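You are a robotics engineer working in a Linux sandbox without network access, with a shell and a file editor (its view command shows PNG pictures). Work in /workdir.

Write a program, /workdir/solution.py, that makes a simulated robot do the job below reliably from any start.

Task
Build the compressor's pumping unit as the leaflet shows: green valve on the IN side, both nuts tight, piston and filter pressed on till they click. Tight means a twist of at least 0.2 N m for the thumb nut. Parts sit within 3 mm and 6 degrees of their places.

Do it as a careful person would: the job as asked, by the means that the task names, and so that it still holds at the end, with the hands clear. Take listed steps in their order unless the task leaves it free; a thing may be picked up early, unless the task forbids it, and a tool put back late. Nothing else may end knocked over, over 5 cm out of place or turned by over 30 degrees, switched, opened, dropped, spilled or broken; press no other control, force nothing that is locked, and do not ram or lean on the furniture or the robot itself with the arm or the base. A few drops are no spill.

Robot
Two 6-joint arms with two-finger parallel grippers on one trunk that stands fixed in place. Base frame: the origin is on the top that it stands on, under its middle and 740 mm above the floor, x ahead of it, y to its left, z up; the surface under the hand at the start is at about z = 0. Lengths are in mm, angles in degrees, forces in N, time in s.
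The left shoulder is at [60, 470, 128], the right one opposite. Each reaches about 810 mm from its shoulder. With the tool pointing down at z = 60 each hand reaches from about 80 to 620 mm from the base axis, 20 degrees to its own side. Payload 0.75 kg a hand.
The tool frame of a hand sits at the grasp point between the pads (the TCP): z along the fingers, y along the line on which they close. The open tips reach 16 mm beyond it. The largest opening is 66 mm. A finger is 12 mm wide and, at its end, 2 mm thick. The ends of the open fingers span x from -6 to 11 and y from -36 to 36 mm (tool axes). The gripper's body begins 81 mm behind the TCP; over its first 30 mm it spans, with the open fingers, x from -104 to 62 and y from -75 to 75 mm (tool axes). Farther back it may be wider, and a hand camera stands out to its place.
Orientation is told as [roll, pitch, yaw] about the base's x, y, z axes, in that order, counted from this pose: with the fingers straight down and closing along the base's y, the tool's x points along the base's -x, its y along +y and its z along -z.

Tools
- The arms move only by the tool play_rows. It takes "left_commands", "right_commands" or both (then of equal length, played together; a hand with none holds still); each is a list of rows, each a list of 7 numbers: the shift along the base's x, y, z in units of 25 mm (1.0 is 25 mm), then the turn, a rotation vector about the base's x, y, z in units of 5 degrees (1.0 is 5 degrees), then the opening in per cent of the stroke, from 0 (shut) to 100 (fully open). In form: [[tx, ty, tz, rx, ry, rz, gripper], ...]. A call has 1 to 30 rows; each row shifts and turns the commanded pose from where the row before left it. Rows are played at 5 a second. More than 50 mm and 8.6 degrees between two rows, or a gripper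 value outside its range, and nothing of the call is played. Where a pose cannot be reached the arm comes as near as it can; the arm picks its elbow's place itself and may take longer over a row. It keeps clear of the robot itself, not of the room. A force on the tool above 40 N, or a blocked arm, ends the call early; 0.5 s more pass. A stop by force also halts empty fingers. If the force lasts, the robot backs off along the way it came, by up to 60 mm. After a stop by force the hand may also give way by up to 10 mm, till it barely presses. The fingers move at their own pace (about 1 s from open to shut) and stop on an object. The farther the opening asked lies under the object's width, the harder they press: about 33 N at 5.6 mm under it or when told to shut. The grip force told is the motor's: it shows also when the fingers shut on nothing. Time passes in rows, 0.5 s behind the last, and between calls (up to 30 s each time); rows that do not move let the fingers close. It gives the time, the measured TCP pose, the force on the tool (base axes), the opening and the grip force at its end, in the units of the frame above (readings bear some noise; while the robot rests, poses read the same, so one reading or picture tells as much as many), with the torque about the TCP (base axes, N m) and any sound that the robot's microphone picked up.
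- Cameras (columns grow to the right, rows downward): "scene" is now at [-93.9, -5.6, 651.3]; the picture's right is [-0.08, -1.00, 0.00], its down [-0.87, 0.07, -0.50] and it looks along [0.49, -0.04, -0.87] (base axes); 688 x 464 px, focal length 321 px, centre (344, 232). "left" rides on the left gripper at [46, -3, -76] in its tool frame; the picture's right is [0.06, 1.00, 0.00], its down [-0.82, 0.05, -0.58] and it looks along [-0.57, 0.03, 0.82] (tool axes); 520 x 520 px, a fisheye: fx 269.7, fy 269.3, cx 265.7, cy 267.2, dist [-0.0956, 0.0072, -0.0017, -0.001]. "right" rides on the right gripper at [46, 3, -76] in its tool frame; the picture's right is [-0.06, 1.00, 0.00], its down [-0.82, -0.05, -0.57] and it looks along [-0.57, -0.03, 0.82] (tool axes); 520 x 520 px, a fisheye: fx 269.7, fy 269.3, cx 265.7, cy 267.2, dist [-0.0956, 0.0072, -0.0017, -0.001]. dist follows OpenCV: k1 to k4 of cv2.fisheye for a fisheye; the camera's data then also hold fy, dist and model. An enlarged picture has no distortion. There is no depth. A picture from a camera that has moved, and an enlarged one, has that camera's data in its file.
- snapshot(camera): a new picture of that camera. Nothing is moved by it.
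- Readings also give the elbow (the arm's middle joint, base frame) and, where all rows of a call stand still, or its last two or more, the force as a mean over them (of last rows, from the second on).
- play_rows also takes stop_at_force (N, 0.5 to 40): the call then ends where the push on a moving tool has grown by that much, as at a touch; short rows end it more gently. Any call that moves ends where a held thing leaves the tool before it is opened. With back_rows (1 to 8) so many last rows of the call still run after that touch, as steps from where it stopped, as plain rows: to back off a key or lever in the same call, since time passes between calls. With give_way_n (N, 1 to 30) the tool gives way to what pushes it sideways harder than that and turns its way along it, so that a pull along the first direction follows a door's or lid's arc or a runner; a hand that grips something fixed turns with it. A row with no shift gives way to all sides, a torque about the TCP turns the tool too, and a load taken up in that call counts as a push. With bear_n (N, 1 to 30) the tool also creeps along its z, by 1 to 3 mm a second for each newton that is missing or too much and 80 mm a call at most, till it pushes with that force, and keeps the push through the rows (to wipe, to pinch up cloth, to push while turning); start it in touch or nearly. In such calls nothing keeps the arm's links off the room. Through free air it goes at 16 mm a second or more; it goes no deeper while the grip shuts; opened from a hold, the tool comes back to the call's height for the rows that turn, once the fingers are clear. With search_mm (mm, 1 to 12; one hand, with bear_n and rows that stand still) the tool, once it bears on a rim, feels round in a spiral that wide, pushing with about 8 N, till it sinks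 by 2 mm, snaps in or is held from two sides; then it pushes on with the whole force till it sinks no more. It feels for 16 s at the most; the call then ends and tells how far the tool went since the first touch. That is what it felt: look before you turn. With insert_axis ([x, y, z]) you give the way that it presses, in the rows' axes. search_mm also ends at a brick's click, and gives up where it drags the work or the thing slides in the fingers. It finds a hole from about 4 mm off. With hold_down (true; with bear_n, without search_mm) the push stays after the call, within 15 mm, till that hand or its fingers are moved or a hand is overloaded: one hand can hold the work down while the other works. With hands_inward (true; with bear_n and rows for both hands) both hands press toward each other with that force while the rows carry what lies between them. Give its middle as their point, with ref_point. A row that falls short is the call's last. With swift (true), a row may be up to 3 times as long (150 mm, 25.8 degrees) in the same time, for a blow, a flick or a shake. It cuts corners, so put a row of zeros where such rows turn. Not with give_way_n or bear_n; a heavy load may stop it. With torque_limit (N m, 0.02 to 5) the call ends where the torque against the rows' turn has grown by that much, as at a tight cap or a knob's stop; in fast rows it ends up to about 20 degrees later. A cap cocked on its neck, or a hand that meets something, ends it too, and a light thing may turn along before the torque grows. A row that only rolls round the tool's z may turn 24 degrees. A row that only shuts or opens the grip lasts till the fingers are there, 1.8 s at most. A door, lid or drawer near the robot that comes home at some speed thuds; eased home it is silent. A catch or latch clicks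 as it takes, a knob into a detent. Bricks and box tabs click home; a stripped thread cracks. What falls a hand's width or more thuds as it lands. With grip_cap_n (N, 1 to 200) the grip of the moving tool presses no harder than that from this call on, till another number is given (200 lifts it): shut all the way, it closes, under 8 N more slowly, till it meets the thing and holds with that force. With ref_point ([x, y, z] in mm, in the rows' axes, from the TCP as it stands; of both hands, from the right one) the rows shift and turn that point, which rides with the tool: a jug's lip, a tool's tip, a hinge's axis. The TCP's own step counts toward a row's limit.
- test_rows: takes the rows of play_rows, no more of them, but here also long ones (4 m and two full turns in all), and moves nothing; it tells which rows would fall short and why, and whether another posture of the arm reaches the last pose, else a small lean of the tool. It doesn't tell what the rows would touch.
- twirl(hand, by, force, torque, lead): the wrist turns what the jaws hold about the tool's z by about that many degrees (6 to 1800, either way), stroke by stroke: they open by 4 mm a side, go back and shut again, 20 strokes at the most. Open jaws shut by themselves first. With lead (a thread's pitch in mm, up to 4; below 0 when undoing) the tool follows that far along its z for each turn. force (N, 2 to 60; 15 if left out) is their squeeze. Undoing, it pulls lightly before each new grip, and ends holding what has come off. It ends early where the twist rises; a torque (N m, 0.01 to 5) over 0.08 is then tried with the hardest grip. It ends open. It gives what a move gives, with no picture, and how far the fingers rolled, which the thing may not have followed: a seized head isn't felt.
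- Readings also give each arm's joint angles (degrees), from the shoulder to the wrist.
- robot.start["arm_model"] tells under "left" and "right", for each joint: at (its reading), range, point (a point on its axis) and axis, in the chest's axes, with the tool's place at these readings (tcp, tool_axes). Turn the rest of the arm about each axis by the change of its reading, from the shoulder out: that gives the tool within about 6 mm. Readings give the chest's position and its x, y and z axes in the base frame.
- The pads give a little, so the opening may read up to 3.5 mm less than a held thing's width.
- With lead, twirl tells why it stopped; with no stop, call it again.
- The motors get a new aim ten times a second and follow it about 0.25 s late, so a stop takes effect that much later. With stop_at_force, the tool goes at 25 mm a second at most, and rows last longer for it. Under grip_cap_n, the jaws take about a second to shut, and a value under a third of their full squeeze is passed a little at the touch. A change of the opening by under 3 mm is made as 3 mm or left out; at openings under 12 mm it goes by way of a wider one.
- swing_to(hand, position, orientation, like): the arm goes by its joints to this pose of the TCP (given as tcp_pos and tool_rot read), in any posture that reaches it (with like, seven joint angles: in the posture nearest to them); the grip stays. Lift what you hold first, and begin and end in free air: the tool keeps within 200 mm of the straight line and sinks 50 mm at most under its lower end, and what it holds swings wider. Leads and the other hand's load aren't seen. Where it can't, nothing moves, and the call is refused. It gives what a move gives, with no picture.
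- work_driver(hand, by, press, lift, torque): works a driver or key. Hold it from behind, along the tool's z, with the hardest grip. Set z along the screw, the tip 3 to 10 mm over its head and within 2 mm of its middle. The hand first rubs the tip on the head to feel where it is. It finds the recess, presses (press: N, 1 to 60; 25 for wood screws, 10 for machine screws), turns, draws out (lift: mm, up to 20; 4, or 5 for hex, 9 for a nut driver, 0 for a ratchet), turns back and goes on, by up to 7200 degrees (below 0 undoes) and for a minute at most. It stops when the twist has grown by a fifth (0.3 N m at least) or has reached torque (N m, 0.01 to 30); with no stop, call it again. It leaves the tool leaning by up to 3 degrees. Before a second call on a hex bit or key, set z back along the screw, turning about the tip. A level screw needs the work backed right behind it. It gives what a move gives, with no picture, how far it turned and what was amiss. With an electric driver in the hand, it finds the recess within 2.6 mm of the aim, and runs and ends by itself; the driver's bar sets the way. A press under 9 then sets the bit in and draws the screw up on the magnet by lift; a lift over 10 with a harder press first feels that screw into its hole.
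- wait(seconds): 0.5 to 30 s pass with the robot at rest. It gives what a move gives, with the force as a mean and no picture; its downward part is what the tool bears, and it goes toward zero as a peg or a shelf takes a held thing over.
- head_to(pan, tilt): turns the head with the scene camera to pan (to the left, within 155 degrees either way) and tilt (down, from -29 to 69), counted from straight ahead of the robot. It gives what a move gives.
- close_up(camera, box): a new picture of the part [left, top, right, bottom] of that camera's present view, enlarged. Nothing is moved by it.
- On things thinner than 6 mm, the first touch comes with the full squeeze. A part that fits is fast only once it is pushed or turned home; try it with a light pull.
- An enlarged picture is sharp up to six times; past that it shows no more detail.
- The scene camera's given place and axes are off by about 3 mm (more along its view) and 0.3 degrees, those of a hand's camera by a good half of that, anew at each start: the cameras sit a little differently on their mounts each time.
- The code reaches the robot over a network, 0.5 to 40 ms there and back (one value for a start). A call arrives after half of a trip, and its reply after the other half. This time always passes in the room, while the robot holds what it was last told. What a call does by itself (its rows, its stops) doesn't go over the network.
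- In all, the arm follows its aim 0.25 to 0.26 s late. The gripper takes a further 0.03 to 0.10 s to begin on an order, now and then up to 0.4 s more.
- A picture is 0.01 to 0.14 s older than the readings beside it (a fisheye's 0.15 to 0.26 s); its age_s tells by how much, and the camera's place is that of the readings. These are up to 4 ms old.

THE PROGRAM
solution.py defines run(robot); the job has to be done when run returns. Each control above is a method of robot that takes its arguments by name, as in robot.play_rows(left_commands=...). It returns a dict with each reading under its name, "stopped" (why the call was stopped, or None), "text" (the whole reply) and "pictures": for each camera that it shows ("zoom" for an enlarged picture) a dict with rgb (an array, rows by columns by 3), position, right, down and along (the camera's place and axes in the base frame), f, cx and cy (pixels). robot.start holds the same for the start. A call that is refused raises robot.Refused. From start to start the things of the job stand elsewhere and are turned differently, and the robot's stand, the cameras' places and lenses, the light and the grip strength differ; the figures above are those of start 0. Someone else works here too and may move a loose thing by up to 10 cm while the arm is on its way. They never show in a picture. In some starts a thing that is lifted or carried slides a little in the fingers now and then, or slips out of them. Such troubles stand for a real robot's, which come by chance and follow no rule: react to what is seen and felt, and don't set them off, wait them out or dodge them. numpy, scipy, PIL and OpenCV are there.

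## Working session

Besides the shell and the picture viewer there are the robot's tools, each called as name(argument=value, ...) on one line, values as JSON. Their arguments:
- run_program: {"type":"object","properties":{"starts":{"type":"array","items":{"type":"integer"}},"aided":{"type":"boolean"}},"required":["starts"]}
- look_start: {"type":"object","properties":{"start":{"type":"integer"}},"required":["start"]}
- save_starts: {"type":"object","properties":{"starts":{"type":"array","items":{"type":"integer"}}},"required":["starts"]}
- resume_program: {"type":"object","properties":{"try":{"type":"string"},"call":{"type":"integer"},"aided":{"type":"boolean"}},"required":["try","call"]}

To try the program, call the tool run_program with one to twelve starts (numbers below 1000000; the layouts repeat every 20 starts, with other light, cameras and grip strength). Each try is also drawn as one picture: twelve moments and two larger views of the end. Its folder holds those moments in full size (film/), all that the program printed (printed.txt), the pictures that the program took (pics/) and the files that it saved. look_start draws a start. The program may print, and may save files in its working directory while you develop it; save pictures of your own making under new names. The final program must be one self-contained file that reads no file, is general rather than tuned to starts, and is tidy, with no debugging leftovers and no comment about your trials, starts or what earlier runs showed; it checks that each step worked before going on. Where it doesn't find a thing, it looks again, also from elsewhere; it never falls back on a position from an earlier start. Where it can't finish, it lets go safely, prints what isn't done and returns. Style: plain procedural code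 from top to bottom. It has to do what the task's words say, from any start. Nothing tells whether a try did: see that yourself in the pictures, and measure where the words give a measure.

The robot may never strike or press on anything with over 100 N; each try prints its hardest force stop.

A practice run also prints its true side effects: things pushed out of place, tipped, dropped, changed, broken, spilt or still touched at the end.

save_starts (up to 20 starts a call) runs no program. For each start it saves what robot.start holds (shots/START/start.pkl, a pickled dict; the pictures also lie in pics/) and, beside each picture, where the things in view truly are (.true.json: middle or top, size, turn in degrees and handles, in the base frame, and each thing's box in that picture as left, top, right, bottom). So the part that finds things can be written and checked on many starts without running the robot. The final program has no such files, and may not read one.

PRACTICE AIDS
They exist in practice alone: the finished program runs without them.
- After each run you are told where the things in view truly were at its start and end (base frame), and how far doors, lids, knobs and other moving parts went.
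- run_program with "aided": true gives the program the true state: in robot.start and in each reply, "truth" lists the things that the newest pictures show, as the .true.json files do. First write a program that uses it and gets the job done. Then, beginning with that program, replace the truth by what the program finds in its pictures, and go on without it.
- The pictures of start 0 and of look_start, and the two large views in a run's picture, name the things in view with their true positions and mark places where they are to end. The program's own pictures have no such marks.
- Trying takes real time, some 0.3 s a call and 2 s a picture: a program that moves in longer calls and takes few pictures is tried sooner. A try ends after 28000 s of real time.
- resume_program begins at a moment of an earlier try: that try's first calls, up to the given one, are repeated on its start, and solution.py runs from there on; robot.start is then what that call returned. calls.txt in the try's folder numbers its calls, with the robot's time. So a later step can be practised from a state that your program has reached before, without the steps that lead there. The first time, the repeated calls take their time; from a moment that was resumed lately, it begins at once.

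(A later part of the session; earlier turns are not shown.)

View /tmp/a.png

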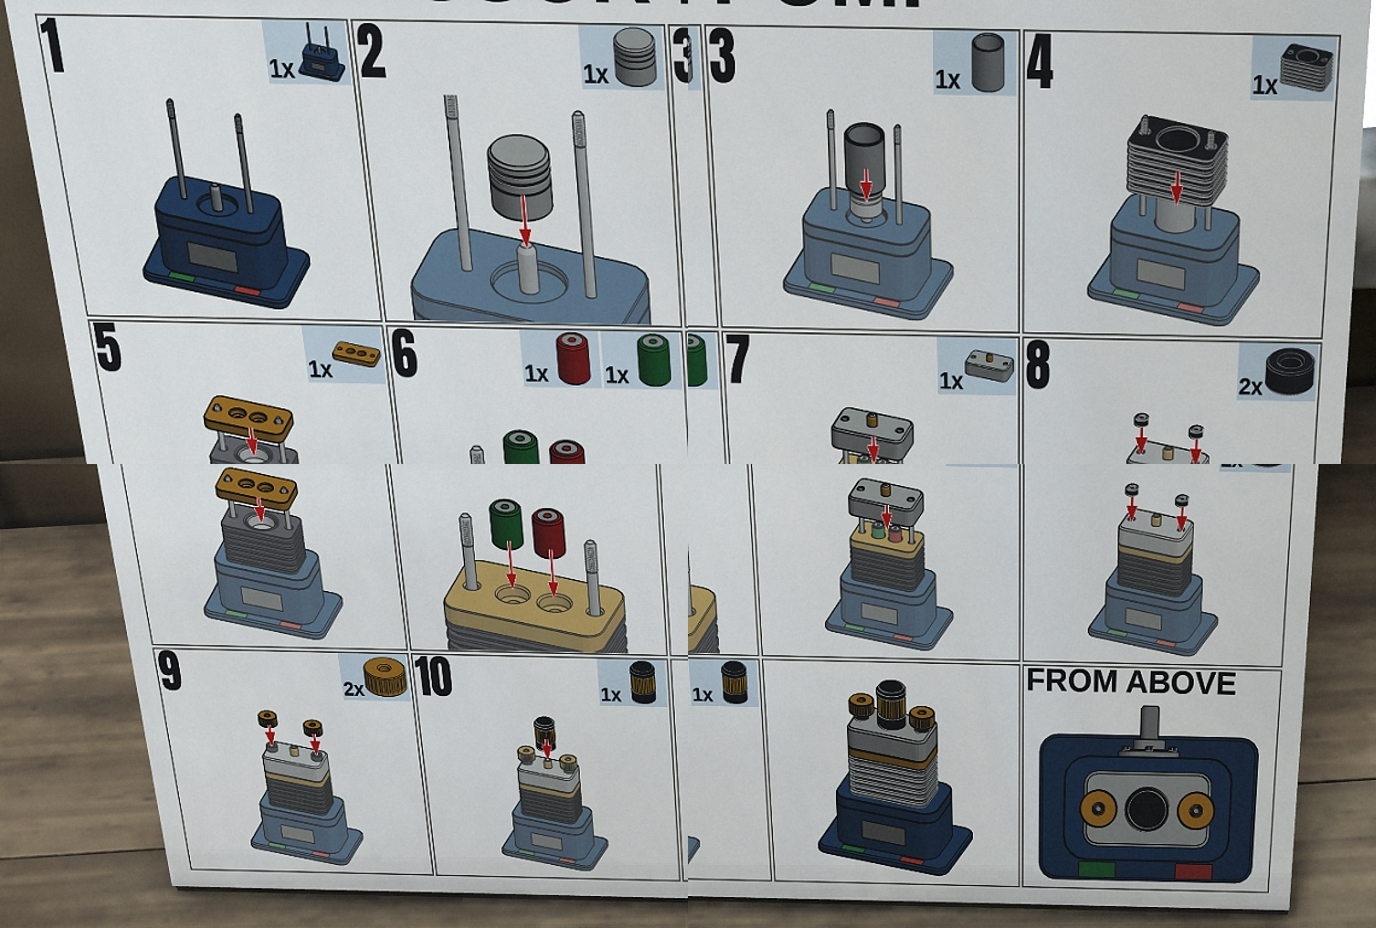

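View /tmp/b.png

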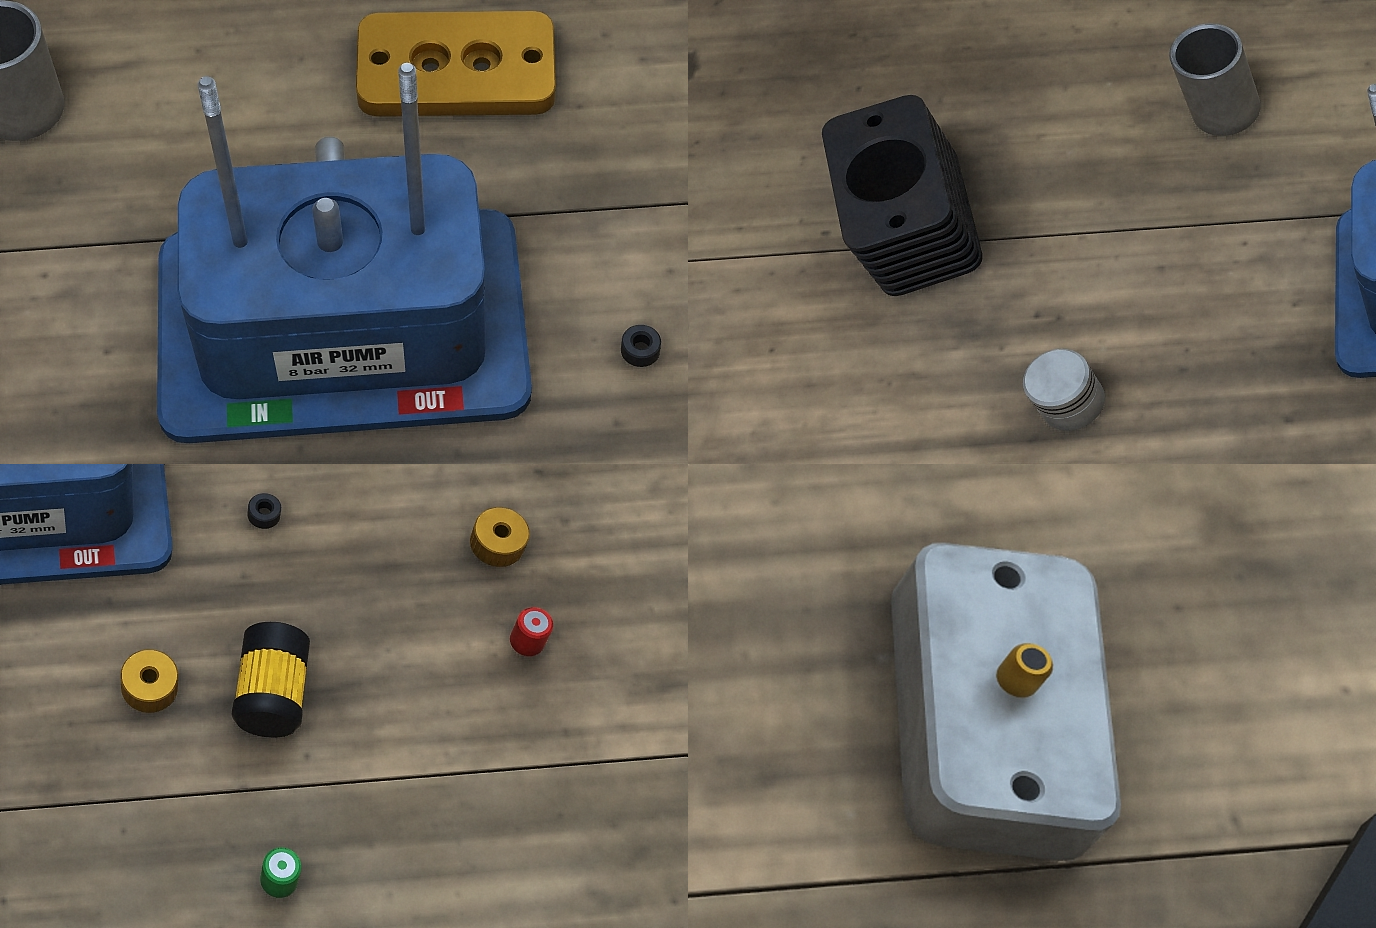

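```bash
mkdir -p /workdir/dev && cd /workdir && cat > dev/util.py <<'E'
import numpy as np, json, pickle, cv2, glob, os
from PIL import Image
from scipy.spatial.transform import Rotation as Rot
from scipy.optimize import least_squares
def loadpic(path):
    p=json.load(open(path.replace('.png','.json')))
    p={k:(np.array(v) if isinstance(v,list) else v) for k,v in p.items()}
    p['rgb']=np.array(Image.open(path).convert('RGB'))
    return p
def camT(p):
    R=np.stack([p['right'],p['down'],p['along']],1).astype(float)
    u,_,v=np.linalg.svd(R); T=np.eye(4); T[:3,:3]=u@v; T[:3,3]=p['position']; return T
def proj(p,T,X):
    Y=(np.asarray(X,float)-T[:3,3])@T[:3,:3]
    if p.get('model')=='fisheye':
        r=np.hypot(Y[...,0],Y[...,1])+1e-9; th=np.arctan2(r,Y[...,2]); k=p['dist']; t2=th*th
        d=th*(1+t2*(k[0]+t2*(k[1]+t2*(k[2]+t2*k[3]))))/r
        return np.stack([p['f']*Y[...,0]*d+p['cx'],p['fy']*Y[...,1]*d+p['cy']],-1)
    return np.stack([p['f']*Y[...,0]/Y[...,2]+p['cx'],p['f']*Y[...,1]/Y[...,2]+p['cy']],-1)
R0=np.diag([-1.,1,-1])
def toolT(r,h):
    T=np.eye(4); T[:3,:3]=Rot.from_euler('xyz',r[h+'_tool_rot'],degrees=True).as_matrix()@R0; T[:3,3]=r[h+'_tcp_pos']; return T
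def montage(ims,cols,path,scale=1.0):
    ims=[np.array(Image.open(i).convert('RGB')) if isinstance(i,str) else i for i in ims]
    if scale!=1: ims=[cv2.resize(i,None,fx=scale,fy=scale,interpolation=cv2.INTER_AREA) for i in ims]
    h=max(i.shape[0] for i in ims); w=max(i.shape[1] for i in ims); rows=(len(ims)+cols-1)//cols
    W=np.zeros((rows*h,cols*w,3),np.uint8)
    for k,i in enumerate(ims):
        if i.ndim==2: i=np.dstack([i]*3)
        W[(k//cols)*h:(k//cols)*h+i.shape[0],(k%cols)*w:(k%cols)*w+i.shape[1]]=i
    Image.fromarray(W).save(path)
def corners(t):
    s=np.array(t['size'])/2
    c=np.array([[a,b,d] for a in(-1,1) for b in(-1,1) for d in(-1,1)])*s
    return c@Rot.from_euler('z',t['yaw'],degrees=True).as_matrix().T+t['centre']
def pose_from_boxes(p,things):
    T0=camT(p); H,W=p['rgb'].shape[:2]
    th=[t for t in things if t['tilt']==0 and 'box' in t and t['name'] not in('leaflet',) and min(t['box'])>1 and t['box'][2]<W-2 and t['box'][3]<H-2 and max(t['size'])<100]
    def mk(x):
        T=T0.copy(); T[:3,:3]=Rot.from_rotvec(np.radians(x[3:])).as_matrix()@T0[:3,:3]; T[:3,3]+=x[:3]; return T
    def f(x):
        T=mk(x); o=[]
        for t in th:
            u=proj(p,T,corners(t)); b=np.r_[u.min(0),u.max(0)]-t['box']
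            o+=[(b[0]+b[2])/2,(b[1]+b[3])/2]
        return np.r_[o,x[:3]*0.01,x[3:]*0.01]
    s=least_squares(f,np.zeros(6),loss='soft_l1')
    return s.x,np.sqrt(np.mean(s.fun[:-6]**2)) if th else 0,len(th)
E
cat > /tmp/t.py <<'E'
import sys; sys.path.insert(0,'/workdir/dev')
from util import *
np.set_printoptions(precision=1,suppress=True,linewidth=160)
for s in range(10):
    st=pickle.load(open(f'shots/{s}/start.pkl','rb'))
    for c in ['scene','left','right']:
        th=json.load(open(f'shots/{s}/pics/000_{c}.true.json'))['things']
        p=st['pictures'][c]
        x,e,n=pose_from_boxes(p,th)
        ex=''
        if c!='scene':
            Tt=toolT(st,c); Tc=camT(p); M=np.linalg.inv(Tt)@Tc
            tcp=Tc[:3,3]+x[:3]+Rot.from_rotvec(np.radians(x[3:])).apply(Tt[:3,3]-Tc[:3,3])
            ex='tcp err %s mount %s f %.1f'%(tcp-Tt[:3,3],M[:3,3],p['f'])
        print(s,c,x,'%.2f'%e,n,ex)
E
python3 /tmp/t.py
```

```text
0 scene [ 9.8  7.8 10.1 -0.1  0.5 -0. ] 0.33 11 
0 left [-1.6  0.7 -0.7  0.7 -2.6 -0.9] 2.47 10 tcp err [1.8 0.8 1.5] mount [ 46.5  -3.7 -75.3] f 269.7
0 right [-4.1 -4.5 -8.4 -0.1 -4.4  0.6] 5.72 9 tcp err [ 1.7 -4.2 -4.6] mount [ 46.9   3.1 -76.3] f 269.7
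1 scene [-13.4   2.9  -5.5  -0.1  -0.7  -0. ] 0.40 9 
1 left [-15.  -10.3  -0.    1.6  -4.2   2.2] 1.03 9 tcp err [-9.8 -6.5  3.7] mount [ 46.2  -2.4 -75.8] f 269.7
1 right [-4.1  2.7 -4.5  0.  -2.9 -0.2] 0.99 8 tcp err [-0.3  2.6 -2.2] mount [ 45.9   2.4 -76.2] f 269.7
2 scene [-3.2 -6.4  1.   0.3 -0.1  0.5] 0.32 11 
2 left [9.6 5.3 0.6 0.3 2.5 0.9] 4.33 8 tcp err [ 6.2  6.3 -1.3] mount [ 46.5  -2.  -75.5] f 269.7
2 right [-11.8  -2.6   0.1   3.2  -2.3   0.1] 1.88 6 tcp err [-8.7  1.8  1.9] mount [ 45.5   2.4 -76.3] f 269.7
3 scene [10.6  1.2  3.5  0.1  0.8  0.2] 0.38 11 
3 left [-2.4 -1.5 -1.7  1.8 -2.4 -1.7] 0.89 10 tcp err [ 0.8 -0.5  0.4] mount [ 46.4  -3.3 -75.7] f 269.7
3 right [-7.4 -4.7 -1.2  0.1 -2.8  0.7] 0.78 6 tcp err [-3.6 -3.9  1.2] mount [ 47.3   3.5 -76.4] f 269.7
4 scene [ 0.6  3.7 -4.8 -0.1 -0.1  0.1] 0.44 11 
4 left [  4.5  27.9 -13.9  -0.7  -0.   -1.6] 1.20 6 tcp err [  4.6  25.6 -13.9] mount [ 45.6  -2.7 -75.6] f 269.7
4 right [ 7.7 -6.2  1.6  2.1  1.9  1.6] 1.10 6 tcp err [ 5.2 -2.1  0. ] mount [ 47.1   2.4 -75.9] f 269.7
5 scene [ 4.2  1.3  1.7 -0.   0.2  0.3] 0.26 11 
5 left [-5.5  5.3  4.5 -3.8  3.5  0.9] 2.71 10 tcp err [-10.3   0.8   1.8] mount [ 46.   -2.5 -75.5] f 269.7
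5 right [ 0.4 -2.2 -4.1  0.8 -1.4  2.8] 1.99 9 tcp err [ 2.3  1.1 -3. ] mount [ 46.2   1.8 -76.3] f 269.7
6 scene [-18.7  -2.2  -4.3  -0.2  -1.8   0.2] 0.72 13 
6 left [-10.7   0.5   1.3  -1.   -4.6  -2.7] 1.69 7 tcp err [-4.7 -3.1  5.1] mount [ 47.   -3.5 -75.3] f 269.7
6 right [-9.3  0.6  1.2 -0.2 -2.3 -1.3] 0.60 8 tcp err [-6.3 -0.7  3.1] mount [ 46.6   3.9 -76.4] f 269.7
7 scene [3.1 3.6 8.3 0.1 0.5 0. ] 0.34 10 
7 left [ 5.7  2.9  1.8 -2.5  2.1 -2.2] 0.97 9 tcp err [ 3.  -2.2  0.1] mount [ 45.8  -2.5 -75.6] f 269.7
7 right [ 1.4 -3.3 -0.8 -1.6 -0.3  2.2] 1.34 8 tcp err [ 1.8 -3.7 -0.5] mount [ 46.6   1.8 -76.3] f 269.7
8 scene [-0.9  2.5 -1.1 -0.4 -0.  -0.2] 0.48 11 
8 left [-8.8 -2.   0.3  0.8 -2.1  2.2] 2.83 10 tcp err [-6.2  0.9  2.1] mount [ 46.4  -2.2 -75.7] f 269.7
8 right [-3.7  6.7 -9.3 -1.5 -4.7 -4.1] 0.96 10 tcp err [ 1.9  1.3 -5.3] mount [ 45.5   2.7 -76.3] f 269.7
9 scene [ 8.9  3.2  5.6 -0.1  0.9 -0.1] 0.39 11 
9 left [-0.1 -4.5 -6.4  0.5 -2.5 -0.5] 3.05 10 tcp err [ 3.2 -4.2 -4.3] mount [ 46.   -2.8 -75.9] f 269.7
9 right [ 5.8  1.5  6.2 -0.1  1.9 -1.9] 0.63 8 tcp err [ 3.1 -0.1  4.7] mount [ 47.    2.2 -76.5] f 269.7
```

```bash
cd /workdir && cat > solution.py <<'E'
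import numpy as np
def run(robot):
    def show(tag,r,h='left'):
        print('%-14s'%tag,r['clock'],r[h+'_tcp_pos'],r[h+'_tool_rot'],r[h+'_ft_force'],r[h+'_joint angles'],r['stopped'])
    def mv(d,n=1,rot=(0,0,0),g=100,extra=0):
        row=[d[0]/25/n,d[1]/25/n,d[2]/25/n,rot[0]/5/n,rot[1]/5/n,rot[2]/5/n,g]
        r=robot.play_rows(left_commands=[row]*n+[[0]*6+[g]]*extra); show(str(list(d)),r); return r
    show('start',robot.start)
    for i in range(2): mv((0,0,0))
    mv((-80,60,-60),5)
    for i in range(2): mv((0,0,0))
    for ax in range(3):
        for s in (1,1,1,1,1,1,-1,-1,-1,-1,-1,-1,-1,-1,-1,-1,-1,-1,1,1,1,1,1,1):
            d=[0,0,0]; d[ax]=s; mv(d)
    r=robot.wait(seconds=3); show('wait',r)
    r=robot.snapshot(camera='left')
    r=robot.close_up(camera='left',box=[130,130,390,390]); print({k:(v if k!='rgb' else v.shape) for k,v in r['pictures']['zoom'].items()})
    r=robot.close_up(camera='left',box=[100,60,186,146]); print({k:(v if k!='rgb' else v.shape) for k,v in r['pictures']['zoom'].items()}); print(r['text'])
    mv((0,0,0),6,g=0)
    r=robot.snapshot(camera='left')
    r=robot.close_up(camera='left',box=[200,180,330,310])
    mv((-100,-130,150),8,g=50)
    r=robot.close_up(camera='scene',box=[230,20,460,220])
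    mv((0,0,0),12,rot=(0,0,-90),g=50)
    r=robot.close_up(camera='scene',box=[230,20,460,220])
    print(robot.test_rows(left_commands=[[20,0,0,0,0,0,50]])['text'])
    print([a for a in dir(robot) if not a.startswith('_')])
E
```

```text
(no output)
```

run_program(starts=[0])

```text
start 0: the program ran to its end; ended at 66 s after 89 calls; force stops 0; side effects: none; picture: runs/003_start0/film.png
truly, at the start (base frame, mm): cylinder liner middle [447.0, 167.0, 25.0], turned 58.0 degrees; finned cylinder middle [386.0, 326.0, 23.0], turned 18.0 degrees; valve plate middle [451.0, -27.0, 5.0], turned -94.0 degrees; inlet valve middle [116.0, -75.0, 10.0], turned 42.0 degrees; outlet valve middle [219.0, -205.0, 10.0], turned -43.0 degrees; cylinder head middle [205.0, -332.0, 18.0], turned -13.0 degrees; black spacer middle [298.0, -91.0, 4.0], turned -96.0 degrees; black spacer middle [463.0, -229.0, 4.0], turned -155.0 degrees; piston middle [268.0, 235.0, 14.0], turned 77.0 degrees; thumb nut middle [272.0, -201.0, 7.0], turned 159.0 degrees; thumb nut middle [211.0, -28.0, 7.0], turned -103.0 degrees; intake filter middle [203.0, -82.0, 15.0], turned -14.0 degrees; pump crankcase middle [330.0, 30.0, 81.0], turned -90.0 degrees; leaflet middle [626.0, 60.0, 133.0], turned -97.0 degrees
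truly, at the end (base frame, mm): cylinder liner middle [447.0, 167.0, 25.0], turned 58.0 degrees; finned cylinder middle [386.0, 326.0, 23.0], turned 18.0 degrees; valve plate middle [451.0, -27.0, 5.0], turned -94.0 degrees; inlet valve middle [116.0, -75.0, 10.0], turned 42.0 degrees; outlet valve middle [219.0, -205.0, 10.0], turned -43.0 degrees; cylinder head middle [205.0, -332.0, 18.0], turned -13.0 degrees; black spacer middle [298.0, -91.0, 4.0], turned -96.0 degrees; black spacer middle [463.0, -229.0, 4.0], turned -155.0 degrees; piston middle [268.0, 235.0, 14.0], turned 77.0 degrees; thumb nut middle [272.0, -201.0, 7.0], turned 159.0 degrees; thumb nut middle [211.0, -28.0, 7.0], turned -103.0 degrees; intake filter middle [203.0, -82.0, 15.0], turned -14.0 degrees; pump crankcase middle [330.0, 30.0, 81.0], turned -90.0 degrees
, 7.3, 0.0, 91.2, -0.1, 82.4, 58.4] None
[0, 0, -1]     48.8 [263.4, 135.8, 174.3] [0.6, 0.3, -0.3] [3.2, -4.8, 2.5] [58.7, 7.2, 0.0, 91.2, -0.1, 82.2, 58.4] None
[0, 0, -1]     49.5 [263.4, 136.2, 172.0] [0.6, 0.3, -0.3] [3.0, -4.3, 2.9] [58.7, 7.2, 0.0, 91.7, -0.1, 81.8, 58.4] None
[0, 0, -1]     50.2 [263.4, 136.3, 171.9] [0.6, 0.3, -0.3] [2.0, -3.7, 3.0] [58.7, 7.2, 0.0, 91.7, -0.1, 81.8, 58.4] None
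[0, 0, -1]     50.9 [263.5, 136.0, 171.5] [0.5, 0.2, -0.3] [2.3, -3.8, 2.6] [58.7, 7.2, 0.0, 91.8, -0.1, 81.6, 58.4] None
[0, 0, 1]      51.6 [263.5, 136.1, 171.5] [0.5, 0.2, -0.3] [0.6, -1.8, 1.2] [58.7, 7.2, 0.0, 91.8, -0.1, 81.6, 58.4] None
[0, 0, 1]      52.3 [263.5, 136.2, 171.4] [0.6, 0.2, -0.3] [0.6, -1.2, 0.8] [58.7, 7.2, 0.0, 91.8, -0.1, 81.6, 58.4] None
[0, 0, 1]      53.0 [263.3, 136.5, 171.5] [0.6, 0.3, -0.3] [-0.5, -1.2, -1.9] [58.7, 7.2, 0.0, 91.8, -0.1, 81.7, 58.4] None
[0, 0, 1]      53.7 [262.9, 137.5, 171.5] [0.9, 0.5, -0.3] [-1.8, 2.0, -3.1] [58.7, 7.2, 0.0, 91.8, -0.1, 82.0, 58.4] None
[0, 0, 1]      54.4 [262.9, 137.5, 171.6] [0.9, 0.5, -0.3] [-0.8, 2.7, -2.8] [58.7, 7.2, 0.0, 91.8, -0.1, 82.1, 58.4] None
[0, 0, 1]      55.1 [262.6, 138.0, 171.8] [1.1, 0.6, -0.3] [-0.6, 1.4, -2.8] [58.7, 7.2, 0.0, 91.7, -0.1, 82.3, 58.3] None
wait           58.6 [262.7, 137.7, 172.7] [1.0, 0.5, -0.3] [-0.6, 1.4, -2.0] [58.6, 7.2, 0.0, 91.6, -0.1, 82.3, 58.3] None
{'position': array([216.9, 133.4, 248.6]), 'right': array([-0.0561,  0.9982,  0.018 ]), 'down': array([0.8226, 0.036 , 0.5675]), 'along': array([ 0.5659,  0.0466, -0.8231]), 'f': 414.9, 'cx': 274.7, 'cy': 278.7, 'age_s': 0.184, 'rgb': (520, 520, 3)}
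{'position': array([216.9, 133.4, 248.6]), 'right': array([-0.0561,  0.9982,  0.018 ]), 'down': array([0.8226, 0.036 , 0.5675]), 'along': array([ 0.5659,  0.0466, -0.8231]), 'f': 493.9, 'cx': 653.4, 'cy': 775.6, 'age_s': 0.17, 'rgb': (520, 520, 3)}
1.83 times; it has an f, cx and cy of its own
[0, 0, 0]      61.2 [263.4, 138.5, 173.2] [1.1, 0.7, -0.3] [-2.1, 3.5, -3.7] [58.5, 7.2, 0.0, 91.5, 0.0, 82.6, 58.1] None
[-100, -130, 150] 63.3 [174.7, 20.0, 311.6] [0.8, 0.0, -0.4] [-2.0, 8.6, -5.1] [75.8, 35.3, 0.0, 19.6, -0.1, 125.9, 75.2] None
[0, 0, 0]      66.2 [173.8, 19.4, 309.1] [-0.7, 0.8, -90.0] [-3.6, 9.9, -5.9] [75.6, 34.6, 0.0, 21.4, 0.5, 125.0, -14.1] None
left hand would fall short: row 1 (row 1: joint 5 at its end (1 is at the shoulder); short by 488.0 mm and 0.0 degrees; no clear posture reaches the last pose from here)
['Refused', 'start']
```

```bash
cd /workdir; d=$(ls -d runs/*|tail -1); cat $d/printed.txt | cut -c1-330 | sed 's/, /,/g; s/ None//'; ls $d/pics | grep png
```

```text
start          0.0 [344.5,76.1,233.7] [0.8,0.6,-0.3] [0.8,-0.4,-0.2] [54.2,29.2,0.0,46.8,0.0,105.0,53.9]
[0,0,0]      0.7 [344.6,75.9,233.6] [0.7,0.5,-0.3] [1.9,-2.4,2.4] [54.2,29.2,0.0,46.8,0.0,104.9,53.9]
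[0,0,0]      1.4 [344.6,75.9,233.6] [0.7,0.5,-0.3] [2.6,-3.0,2.9] [54.2,29.2,0.0,46.8,0.0,104.9,53.9]
[-80,60,-60] 2.9 [264.5,137.9,172.7] [1.1,0.7,-0.3] [4.4,-7.0,0.9] [58.4,7.4,0.0,91.3,0.0,82.6,58.0]
[0,0,0]      3.6 [264.2,138.6,172.0] [1.2,0.7,-0.3] [4.7,-8.0,0.8] [58.4,7.4,0.0,91.5,0.0,82.5,58.0]
[0,0,0]      4.3 [264.2,138.7,172.0] [1.2,0.7,-0.3] [4.1,-7.8,1.9] [58.4,7.4,0.0,91.5,0.0,82.5,58.0]
[1,0,0]      5.0 [264.1,138.7,172.0] [1.1,0.7,-0.3] [3.5,-4.2,1.2] [58.4,7.4,0.0,91.5,0.0,82.5,58.0]
[1,0,0]      5.8 [264.1,138.7,172.1] [1.1,0.7,-0.3] [0.5,-0.8,-1.8] [58.4,7.3,0.0,91.5,0.0,82.5,58.0]
[1,0,0]      6.5 [264.4,138.8,172.2] [1.1,0.7,-0.3] [-0.7,0.9,-2.6] [58.3,7.3,0.0,91.5,0.0,82.5,58.0]
[1,0,0]      7.2 [265.5,139.3,172.4] [1.1,0.6,-0.2] [-1.4,2.8,-3.8] [58.2,7.3,0.0,91.5,0.0,82.5,57.9]
[1,0,0]      7.9 [266.7,138.6,174.2] [0.9,0.5,-0.3] [-3.1,3.9,-3.7] [58.1,7.3,0.0,91.1,0.0,82.6,57.7]
[1,0,0]      8.6 [268.0,139.2,174.7] [0.8,0.5,-0.3] [-3.0,4.3,-3.0] [57.9,7.3,0.0,91.0,0.0,82.6,57.5]
[-1,0,0]     9.3 [268.0,139.1,174.8] [0.8,0.5,-0.3] [-0.4,1.9,-0.4] [57.9,7.3,0.0,91.0,0.0,82.6,57.5]
[-1,0,0]     10.0 [268.1,139.1,174.9] [0.8,0.5,-0.3] [-0.4,1.7,-1.0] [57.9,7.3,0.0,91.0,0.0,82.6,57.5]
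[-1,0,0]     10.7 [267.7,138.8,174.9] [0.8,0.5,-0.2] [0.5,-0.1,-0.6] [57.9,7.3,0.0,91.0,0.0,82.6,57.6]
[-1,0,0]     11.4 [266.5,138.1,174.8] [0.8,0.5,-0.2] [1.1,-2.0,0.4] [58.1,7.3,0.0,91.0,0.0,82.6,57.8]
[-1,0,0]     12.1 [266.5,138.1,174.8] [0.8,0.5,-0.2] [2.4,-1.8,0.6] [58.1,7.3,0.0,91.0,0.0,82.6,57.8]
[-1,0,0]     12.8 [264.5,136.8,174.7] [0.8,0.4,-0.2] [2.5,-4.2,1.4] [58.5,7.3,0.0,91.0,0.0,82.6,58.2]
[-1,0,0]     13.5 [264.5,136.9,174.7] [0.8,0.4,-0.2] [2.3,-3.9,1.2] [58.5,7.3,0.0,91.0,0.0,82.6,58.2]
[-1,0,0]     14.2 [262.8,136.4,174.5] [0.9,0.5,-0.2] [4.2,-5.2,3.4] [58.7,7.3,0.0,91.1,0.0,82.6,58.4]
[-1,0,0]     14.9 [262.7,136.5,174.5] [0.9,0.5,-0.2] [5.0,-6.3,0.9] [58.7,7.3,0.0,91.1,0.0,82.6,58.5]
[-1,0,0]     15.6 [261.6,136.4,173.6] [1.0,0.5,-0.2] [5.0,-7.5,1.3] [58.9,7.3,0.0,91.3,0.0,82.6,58.6]
[-1,0,0]     16.3 [261.3,137.1,172.9] [1.1,0.6,-0.2] [4.2,-7.5,2.1] [58.9,7.2,0.0,91.5,0.0,82.6,58.6]
[-1,0,0]     17.1 [259.6,136.5,172.6] [1.1,0.6,-0.3] [4.4,-7.4,1.9] [59.1,7.2,0.0,91.5,0.0,82.6,58.8]
[1,0,0]      17.8 [259.6,136.6,172.6] [1.1,0.6,-0.3] [4.6,-7.2,1.0] [59.1,7.2,0.0,91.6,0.0,82.5,58.8]
[1,0,0]      18.5 [259.5,136.7,172.6] [1.1,0.6,-0.3] [3.4,-5.8,1.2] [59.1,7.2,0.0,91.6,0.0,82.5,58.8]
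[1,0,0]      19.2 [259.8,136.9,172.6] [1.1,0.6,-0.3] [2.3,-3.8,0.6] [59.1,7.2,0.0,91.6,0.0,82.5,58.7]
[1,0,0]      19.9 [260.0,137.0,172.7] [1.1,0.6,-0.3] [2.1,-3.9,0.5] [59.0,7.2,0.0,91.6,0.0,82.5,58.7]
[1,0,0]      20.6 [261.2,137.4,172.9] [1.1,0.6,-0.3] [0.9,-2.0,-0.5] [58.8,7.2,0.0,91.6,0.0,82.5,58.5]
[1,0,0]      21.3 [261.6,137.6,173.0] [1.1,0.6,-0.3] [-0.3,1.1,-2.1] [58.8,7.2,0.0,91.6,0.0,82.5,58.5]
[0,1,0]      22.0 [261.9,137.9,173.2] [1.1,0.6,-0.3] [-1.3,0.3,-1.7] [58.7,7.1,0.0,91.6,0.0,82.5,58.4]
[0,1,0]      22.7 [262.1,138.0,173.2] [1.0,0.6,-0.3] [1.2,-3.9,0.2] [58.7,7.1,0.0,91.6,0.0,82.5,58.4]
[0,1,0]      23.4 [263.0,138.3,173.2] [1.0,0.5,-0.3] [3.1,-5.8,2.4] [58.6,7.1,0.0,91.6,0.0,82.5,58.3]
[0,1,0]      24.1 [264.1,139.3,172.9] [1.0,0.5,-0.2] [4.6,-7.5,1.2] [58.3,7.1,0.0,91.6,0.0,82.5,58.0]
[0,1,0]      24.8 [264.2,140.1,171.9] [1.1,0.6,-0.3] [5.2,-8.0,2.3] [58.2,7.1,0.0,91.8,0.0,82.4,57.9]
[0,1,0]      25.5 [263.7,141.3,173.1] [1.1,0.6,-0.3] [5.0,-7.6,1.1] [58.2,6.8,0.0,92.1,0.0,82.4,57.9]
[0,-1,0]     26.2 [263.7,141.4,173.1] [1.1,0.6,-0.3] [2.4,-4.5,0.3] [58.2,6.8,0.0,92.1,0.0,82.4,57.9]
[0,-1,0]     26.9 [263.7,141.4,173.2] [1.1,0.6,-0.3] [1.6,-1.5,-0.4] [58.2,6.8,0.0,92.1,0.0,82.4,57.9]
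[0,-1,0]     27.6 [263.7,141.4,173.3] [1.0,0.6,-0.3] [0.4,0.4,-1.6] [58.2,6.7,0.0,92.1,0.0,82.4,57.9]
[0,-1,0]     28.3 [263.5,141.2,173.4] [1.0,0.5,-0.2] [-1.0,3.1,-3.9] [58.3,6.7,0.0,92.1,0.0,82.4,58.0]
[0,-1,0]     29.0 [262.8,140.7,173.5] [1.0,0.5,-0.2] [-1.5,4.2,-3.5] [58.4,6.7,0.0,92.0,0.0,82.4,58.1]
[0,-1,0]     29.7 [263.3,139.8,174.3] [0.8,0.4,-0.2] [-2.1,4.5,-3.4] [58.4,6.7,0.0,91.9,0.0,82.4,58.1]
[0,-1,0]     30.4 [262.6,139.3,174.8] [0.8,0.4,-0.2] [-2.4,5.4,-2.8] [58.5,6.7,0.0,91.8,0.0,82.4,58.3]
[0,-1,0]     31.1 [263.1,138.4,175.9] [0.6,0.3,-0.2] [-3.4,6.8,-3.3] [58.5,6.7,0.0,91.6,0.0,82.4,58.3]
[0,-1,0]     31.9 [262.6,137.6,176.5] [0.6,0.2,-0.2] [-3.3,6.0,-2.6] [58.7,6.8,0.0,91.4,0.0,82.4,58.4]
[0,-1,0]     32.6 [262.9,136.6,176.0] [0.6,0.3,-0.2] [-4.1,6.0,-3.5] [58.7,7.0,0.0,91.2,0.0,82.4,58.4]
[0,-1,0]     33.3 [262.3,135.3,175.3] [0.6,0.3,-0.3] [-3.5,5.9,-3.0] [58.9,7.2,0.0,91.0,0.0,82.4,58.6]
[0,-1,0]     34.0 [262.9,134.2,176.2] [0.6,0.2,-0.3] [-4.1,7.0,-2.5] [58.9,7.4,0.0,90.7,0.0,82.6,58.6]
[0,1,0]      34.7 [262.9,134.1,176.3] [0.5,0.2,-0.3] [-3.7,5.8,-2.6] [58.9,7.4,0.0,90.7,0.0,82.6,58.6]
[0,1,0]      35.4 [262.9,134.1,176.4] [0.6,0.3,-0.3] [-2.0,3.9,-2.0] [58.9,7.4,0.0,90.6,0.0,82.6,58.6]
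[0,1,0]      36.1 [262.9,134.1,176.5] [0.6,0.3,-0.3] [-1.1,0.9,-0.8] [58.9,7.4,0.0,90.6,0.0,82.6,58.6]
[0,1,0]      36.8 [262.9,134.1,176.5] [0.6,0.3,-0.3] [0.1,-0.9,-0.1] [58.9,7.4,0.0,90.6,0.0,82.6,58.6]
[0,1,0]      37.5 [262.9,134.2,176.4] [0.6,0.3,-0.3] [1.3,-3.8,2.0] [58.9,7.4,0.0,90.6,0.0,82.6,58.5]
[0,1,0]      38.2 [263.4,135.5,175.0] [0.8,0.4,-0.3] [3.7,-6.0,1.8] [58.8,7.4,0.0,90.9,0.0,82.6,58.4]
[0,0,1]      38.9 [263.3,135.7,174.9] [0.8,0.4,-0.3] [2.8,-4.7,0.4] [58.7,7.4,0.0,90.9,0.0,82.6,58.4]
[0,0,1]      39.6 [263.2,135.9,175.0] [0.9,0.4,-0.3] [2.1,-3.3,-0.8] [58.7,7.4,0.0,90.9,-0.1,82.7,58.4]
[0,0,1]      40.3 [262.8,136.6,175.0] [1.1,0.5,-0.3] [0.6,-0.6,-2.6] [58.7,7.3,0.0,90.9,-0.1,82.9,58.4]
[0,0,1]      41.0 [262.4,137.3,175.4] [1.2,0.6,-0.3] [-0.9,2.8,-4.1] [58.7,7.3,0.0,90.9,-0.1,83.2,58.4]
[0,0,1]      41.7 [262.2,137.7,175.6] [1.3,0.7,-0.3] [-0.6,1.6,-3.9] [58.7,7.3,0.0,90.9,-0.1,83.3,58.4]
[0,0,1]      42.4 [262.1,137.6,176.2] [1.3,0.7,-0.3] [-1.4,1.2,-4.6] [58.7,7.3,0.0,90.8,-0.1,83.4,58.4]
[0,0,-1]     43.1 [262.2,137.5,176.4] [1.3,0.7,-0.3] [-0.1,-0.1,-2.2] [58.7,7.3,0.0,90.8,-0.1,83.4,58.4]
[0,0,-1]     43.9 [262.2,137.4,176.6] [1.2,0.6,-0.3] [0.3,0.0,-1.5] [58.7,7.3,0.0,90.7,-0.1,83.4,58.4]
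[0,0,-1]     44.6 [262.6,136.9,176.5] [1.1,0.5,-0.3] [2.2,-2.7,0.8] [58.7,7.3,0.0,90.7,-0.1,83.2,58.4]
[0,0,-1]     45.3 [262.8,136.6,176.5] [1.0,0.5,-0.3] [1.3,-2.4,0.8] [58.7,7.3,0.0,90.7,-0.1,83.1,58.4]
[0,0,-1]     46.0 [263.5,136.0,176.4] [0.8,0.4,-0.3] [2.9,-5.2,1.7] [58.7,7.3,0.0,90.7,-0.1,82.9,58.4]
[0,0,-1]     46.7 [263.7,135.7,176.1] [0.7,0.3,-0.3] [2.7,-4.7,1.8] [58.7,7.3,0.0,90.8,-0.1,82.7,58.4]
[0,0,-1]     47.4 [263.6,136.2,175.4] [0.7,0.3,-0.3] [2.0,-4.5,1.9] [58.7,7.3,0.0,91.0,-0.1,82.6,58.4]
[0,0,-1]     48.1 [263.3,136.0,174.5] [0.7,0.3,-0.3] [3.4,-4.2,2.5] [58.7,7.3,0.0,91.2,-0.1,82.4,58.4]
[0,0,-1]     48.8 [263.4,135.8,174.3] [0.6,0.3,-0.3] [3.2,-4.8,2.5] [58.7,7.2,0.0,91.2,-0.1,82.2,58.4]
[0,0,-1]     49.5 [263.4,136.2,172.0] [0.6,0.3,-0.3] [3.0,-4.3,2.9] [58.7,7.2,0.0,91.7,-0.1,81.8,58.4]
[0,0,-1]     50.2 [263.4,136.3,171.9] [0.6,0.3,-0.3] [2.0,-3.7,3.0] [58.7,7.2,0.0,91.7,-0.1,81.8,58.4]
[0,0,-1]     50.9 [263.5,136.0,171.5] [0.5,0.2,-0.3] [2.3,-3.8,2.6] [58.7,7.2,0.0,91.8,-0.1,81.6,58.4]
[0,0,1]      51.6 [263.5,136.1,171.5] [0.5,0.2,-0.3] [0.6,-1.8,1.2] [58.7,7.2,0.0,91.8,-0.1,81.6,58.4]
[0,0,1]      52.3 [263.5,136.2,171.4] [0.6,0.2,-0.3] [0.6,-1.2,0.8] [58.7,7.2,0.0,91.8,-0.1,81.6,58.4]
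[0,0,1]      53.0 [263.3,136.5,171.5] [0.6,0.3,-0.3] [-0.5,-1.2,-1.9] [58.7,7.2,0.0,91.8,-0.1,81.7,58.4]
[0,0,1]      53.7 [262.9,137.5,171.5] [0.9,0.5,-0.3] [-1.8,2.0,-3.1] [58.7,7.2,0.0,91.8,-0.1,82.0,58.4]
[0,0,1]      54.4 [262.9,137.5,171.6] [0.9,0.5,-0.3] [-0.8,2.7,-2.8] [58.7,7.2,0.0,91.8,-0.1,82.1,58.4]
[0,0,1]      55.1 [262.6,138.0,171.8] [1.1,0.6,-0.3] [-0.6,1.4,-2.8] [58.7,7.2,0.0,91.7,-0.1,82.3,58.3]
wait           58.6 [262.7,137.7,172.7] [1.0,0.5,-0.3] [-0.6,1.4,-2.0] [58.6,7.2,0.0,91.6,-0.1,82.3,58.3]
{'position': array([216.9,133.4,248.6]),'right': array([-0.0561, 0.9982, 0.018 ]),'down': array([0.8226,0.036 ,0.5675]),'along': array([ 0.5659, 0.0466,-0.8231]),'f': 414.9,'cx': 274.7,'cy': 278.7,'age_s': 0.184,'rgb': (520,520,3)}
{'position': array([216.9,133.4,248.6]),'right': array([-0.0561, 0.9982, 0.018 ]),'down': array([0.8226,0.036 ,0.5675]),'along': array([ 0.5659, 0.0466,-0.8231]),'f': 493.9,'cx': 653.4,'cy': 775.6,'age_s': 0.17,'rgb': (520,520,3)}
1.83 times; it has an f,cx and cy of its own
[0,0,0]      61.2 [263.4,138.5,173.2] [1.1,0.7,-0.3] [-2.1,3.5,-3.7] [58.5,7.2,0.0,91.5,0.0,82.6,58.1]
[-100,-130,150] 63.3 [174.7,20.0,311.6] [0.8,0.0,-0.4] [-2.0,8.6,-5.1] [75.8,35.3,0.0,19.6,-0.1,125.9,75.2]
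[0,0,0]      66.2 [173.8,19.4,309.1] [-0.7,0.8,-90.0] [-3.6,9.9,-5.9] [75.6,34.6,0.0,21.4,0.5,125.0,-14.1]
left hand would fall short: row 1 (row 1: joint 5 at its end (1 is at the shoulder); short by 488.0 mm and 0.0 degrees; no clear posture reaches the last pose from here)
['Refused','start']
000_left.png
000_right.png
000_scene.png
089_left.png
090_zoom.png
091_zoom.png
093_left.png
094_zoom.png
096_zoom.png
099_zoom.png
```

```bash
cd /workdir; python3 -c "
import sys; sys.path.insert(0,'dev')
from util import *
d='runs/003_start0/pics/'
montage([d+'089_left.png',d+'093_left.png',d+'094_zoom.png',d+'091_zoom.png'],2,'/tmp/a.png')
montage([d+'096_zoom.png',d+'099_zoom.png'],2,'/tmp/b.png')
"; cat runs/003_start0/pics/094_zoom.json
```

```text
{"position": [217.4, 134.0, 249.3], "right": [-0.0551, 0.9982, 0.0197], "down": [0.8245, 0.0343, 0.5648], "along": [0.5632, 0.0475, -0.825], "f": 1001.3, "cx": 262.8, "cy": 352.0, "age_s": 0.186}
```

View /tmp/a.png

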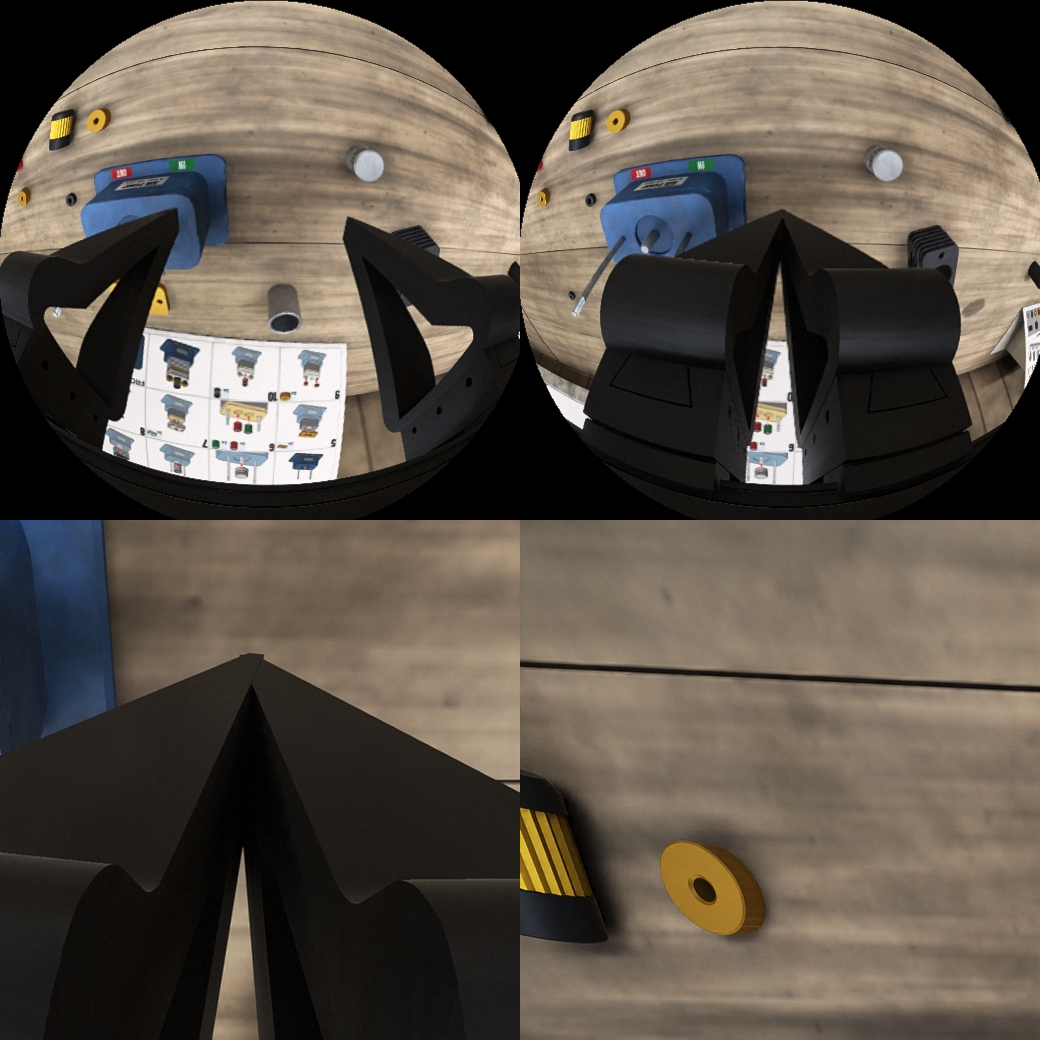

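View /tmp/b.png

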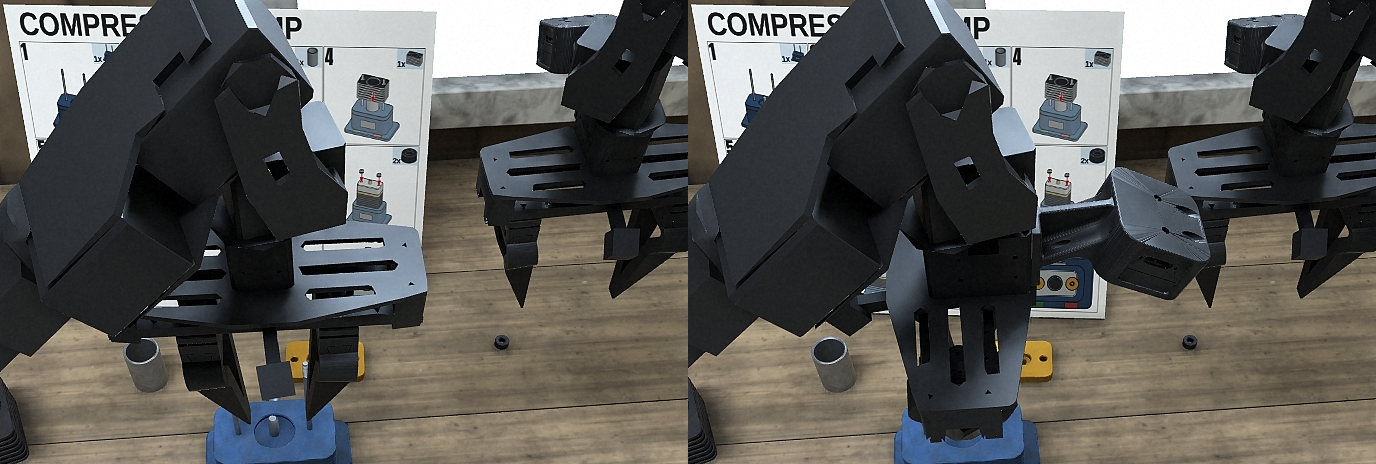

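```bash
cd /workdir
cat > dev/base0.py <<'E'
import numpy as np, cv2, pickle
from scipy.spatial.transform import Rotation
SIDE={'left':1.0,'right':-1.0}
DOWN=np.diag([-1.0,1.0,-1.0])
def rot(v): return Rotation.from_rotvec(np.radians(np.asarray(v,float))).as_matrix()
def rotvec(R): return np.degrees(Rotation.from_matrix(R).as_rotvec())
def pose(p,R=np.eye(3)):
    T=np.eye(4); T[:3,:3]=R; T[:3,3]=p; return T
def read_pose(r,h): return pose(r[h+'_tcp_pos'],Rotation.from_euler('xyz',r[h+'_tool_rot'],degrees=True).as_matrix()@DOWN)
def fk(h,q):
    s=SIDE[h]
    R=rot([0,0,-s*q[0]]); p=np.array([60,470*s,128.0])
    R=R@rot([0,q[1],0]); p=p+R@[60,0,300]
    R=R@rot([0,q[2],0]); p=p+R@[0,0,300]
    R=R@rot([0,0,-s*q[3]])@rot([0,q[4],0])@rot([0,0,-s*q[5]])
    return pose(p+R@[0,0,199.7],R)
def ik(h,T):
    s=SIDE[h]
    w=T[:3,3]-199.7*T[:3,2]-[60,470*s,128.0]
    az=np.degrees(np.arctan2(w[1],w[0])); r=np.hypot(w[0],w[1]); d=np.linalg.norm(w); a=np.hypot(60,300)
    if d>a+300-0.5: return None
    A=np.degrees(np.arccos((a*a+d*d-300**2)/(2*a*d))); B=np.degrees(np.arccos((300**2+d*d-a*a)/(600*d)))
    e=np.degrees(np.arctan2(r,w[2])); q2=e-A-np.degrees(np.arctan2(60,300)); q3=e+B-q2
    M=(rot([0,0,az])@rot([0,q2+q3,0])).T@T[:3,:3]
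    q4,q5,q6=Rotation.from_matrix(M).as_euler('ZYZ',degrees=True)
    return np.array([-s*az,q2,q3,-s*q4,q5,-s*q6])
def joints(r,h): return np.delete(np.array(r[h+'_joint angles']),2)
E
cat > /tmp/t.py <<'E'
import sys; sys.path.insert(0,'/workdir/dev')
from base0 import *
np.set_printoptions(precision=2,suppress=True,linewidth=160)
for s in range(4):
    st=pickle.load(open(f'shots/{s}/start.pkl','rb'))
    for h in SIDE:
        m=st['arm_model'][h]; q=np.delete(m['at'],2)
        T=fk(h,q); print(h,q,T[:3,3]-m['tcp']-[0,0,128],rotvec(T[:3,:3]@np.array(m['tool_axes'])),ik(h,read_pose(st,h))-q)
E
python3 /tmp/t.py
```

```text
left [ 54.17  29.23  46.8    0.04 104.99  53.87] [ 0.14 -0.35 -0.24] [-0.    0.04 -0.05] [-0.01 -0.15  0.17 -0.03 -0.04 -0.02]
right [49.39  0.01 82.19  0.13 98.69 49.1 ] [0.19 0.37 0.03] [0.   0.04 0.05] [ 0.03 -0.1   0.12 -0.07 -0.07  0.03]
left [ 60.47  16.53  57.57   0.   106.7   60.13] [ 0.15 -0.43 -0.16] [ 0.    0.04 -0.05] [-0.02 -0.12  0.17 -0.   -0.04  0.02]
right [51.17 12.03 73.    0.07 95.77 50.7 ] [ 0.16  0.33 -0.08] [0.   0.05 0.04] [ 0.04 -0.09  0.12 -0.06 -0.06  0.01]
left [ 53.4   24.51  54.44   0.11 101.99  53.03] [ 0.15 -0.32 -0.1 ] [-0.01  0.04 -0.05] [ 0.02 -0.12  0.15 -0.05 -0.05  0.1 ]
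right [40.62  6.86 80.09 -0.02 93.91 40.36] [ 0.28  0.34 -0.03] [-0.    0.04  0.05] [ 0.03 -0.07  0.09 -0.05 -0.03  0.09]
left [52.13 17.51 65.21  0.03 98.28 51.81] [ 0.19 -0.35 -0.11] [ 0.    0.05 -0.04] [ 0.02 -0.04  0.08 -0.05 -0.04  0.03]
right [51.05 11.52 73.71  0.02 95.62 50.78] [ 0.25  0.36 -0.06] [0.   0.04 0.05] [-0.03 -0.16  0.21 -0.01 -0.12  0.04]
```

```bash
cd /workdir && sed -i 's/R@\[60,0,300\]/R@[59.55,0,300]/; s/np.hypot(60,300)/np.hypot(59.55,300)/; s/np.arctan2(60,300)/np.arctan2(59.55,300)/' dev/base0.py && cat > dev/exp1.py <<'E'
LOG=[]
def slim(r): return {k:v for k,v in r.items() if k not in('pictures','text')}
def goto(robot,r,h,T,g=100,step=40):
    C=read_pose(r,h); d=T[:3,3]-C[:3,3]; w=rotvec(T[:3,:3]@C[:3,:3].T)
    n=int(max(1,np.ceil(np.linalg.norm(d)/step),np.ceil(np.linalg.norm(w)/8)))
    row=list(d/25/n)+list(w/5/n)+[g]
    while n>0:
        k=min(n,30); r=robot.play_rows(**{h+'_commands':[row]*k}); n-=k
    return r
def run(robot):
    r=robot.start
    park={h:pose([230,470*SIDE[h],330],DOWN) for h in SIDE}
    for h in SIDE: r=goto(robot,r,h,park[h])
    r=robot.snapshot(camera='scene'); P=r['pictures']['scene']; LOG.append(('scene',slim(r)))
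    for v in range(3):
        for u in range(3):
            r=robot.close_up(camera='scene',box=[90+u*165,100+v*100,90+u*165+178,100+v*100+120])
    rng=np.random.default_rng(1)
    for h in SIDE:
        s=SIDE[h]; n=0
        while n<26:
            p=[rng.uniform(120,420),s*rng.uniform(-60,330),rng.uniform(110,200)]
            p[2]=max(p[2],215) if abs(p[1])<230 else p[2]
            T=pose(p,rot([rng.choice([0,0,0,20,-20]),0,0])@rot([0,0,rng.choice([0,90,-90,-45*s,45*s])])@DOWN)
            q=ik(h,T)
            if q is None or q[4]>122 or abs(q[5])>150 or q[2]<15: continue
            n+=1
            C=read_pose(r,h); C[2,3]=max(C[2,3],215); r=goto(robot,r,h,C)
            U=T.copy(); U[2,3]=max(U[2,3],215); r=goto(robot,r,h,U); r=goto(robot,r,h,T)
            r=robot.snapshot(camera=h); LOG.append((h,slim(r)))
        C=read_pose(r,h); C[2,3]=max(C[2,3],215); r=goto(robot,r,h,C)
        r=goto(robot,r,h,park[h])
    pickle.dump(LOG,open('log.pkl','wb'))
E
cat dev/base0.py dev/exp1.py > solution.py
```

```text
(no output)
```

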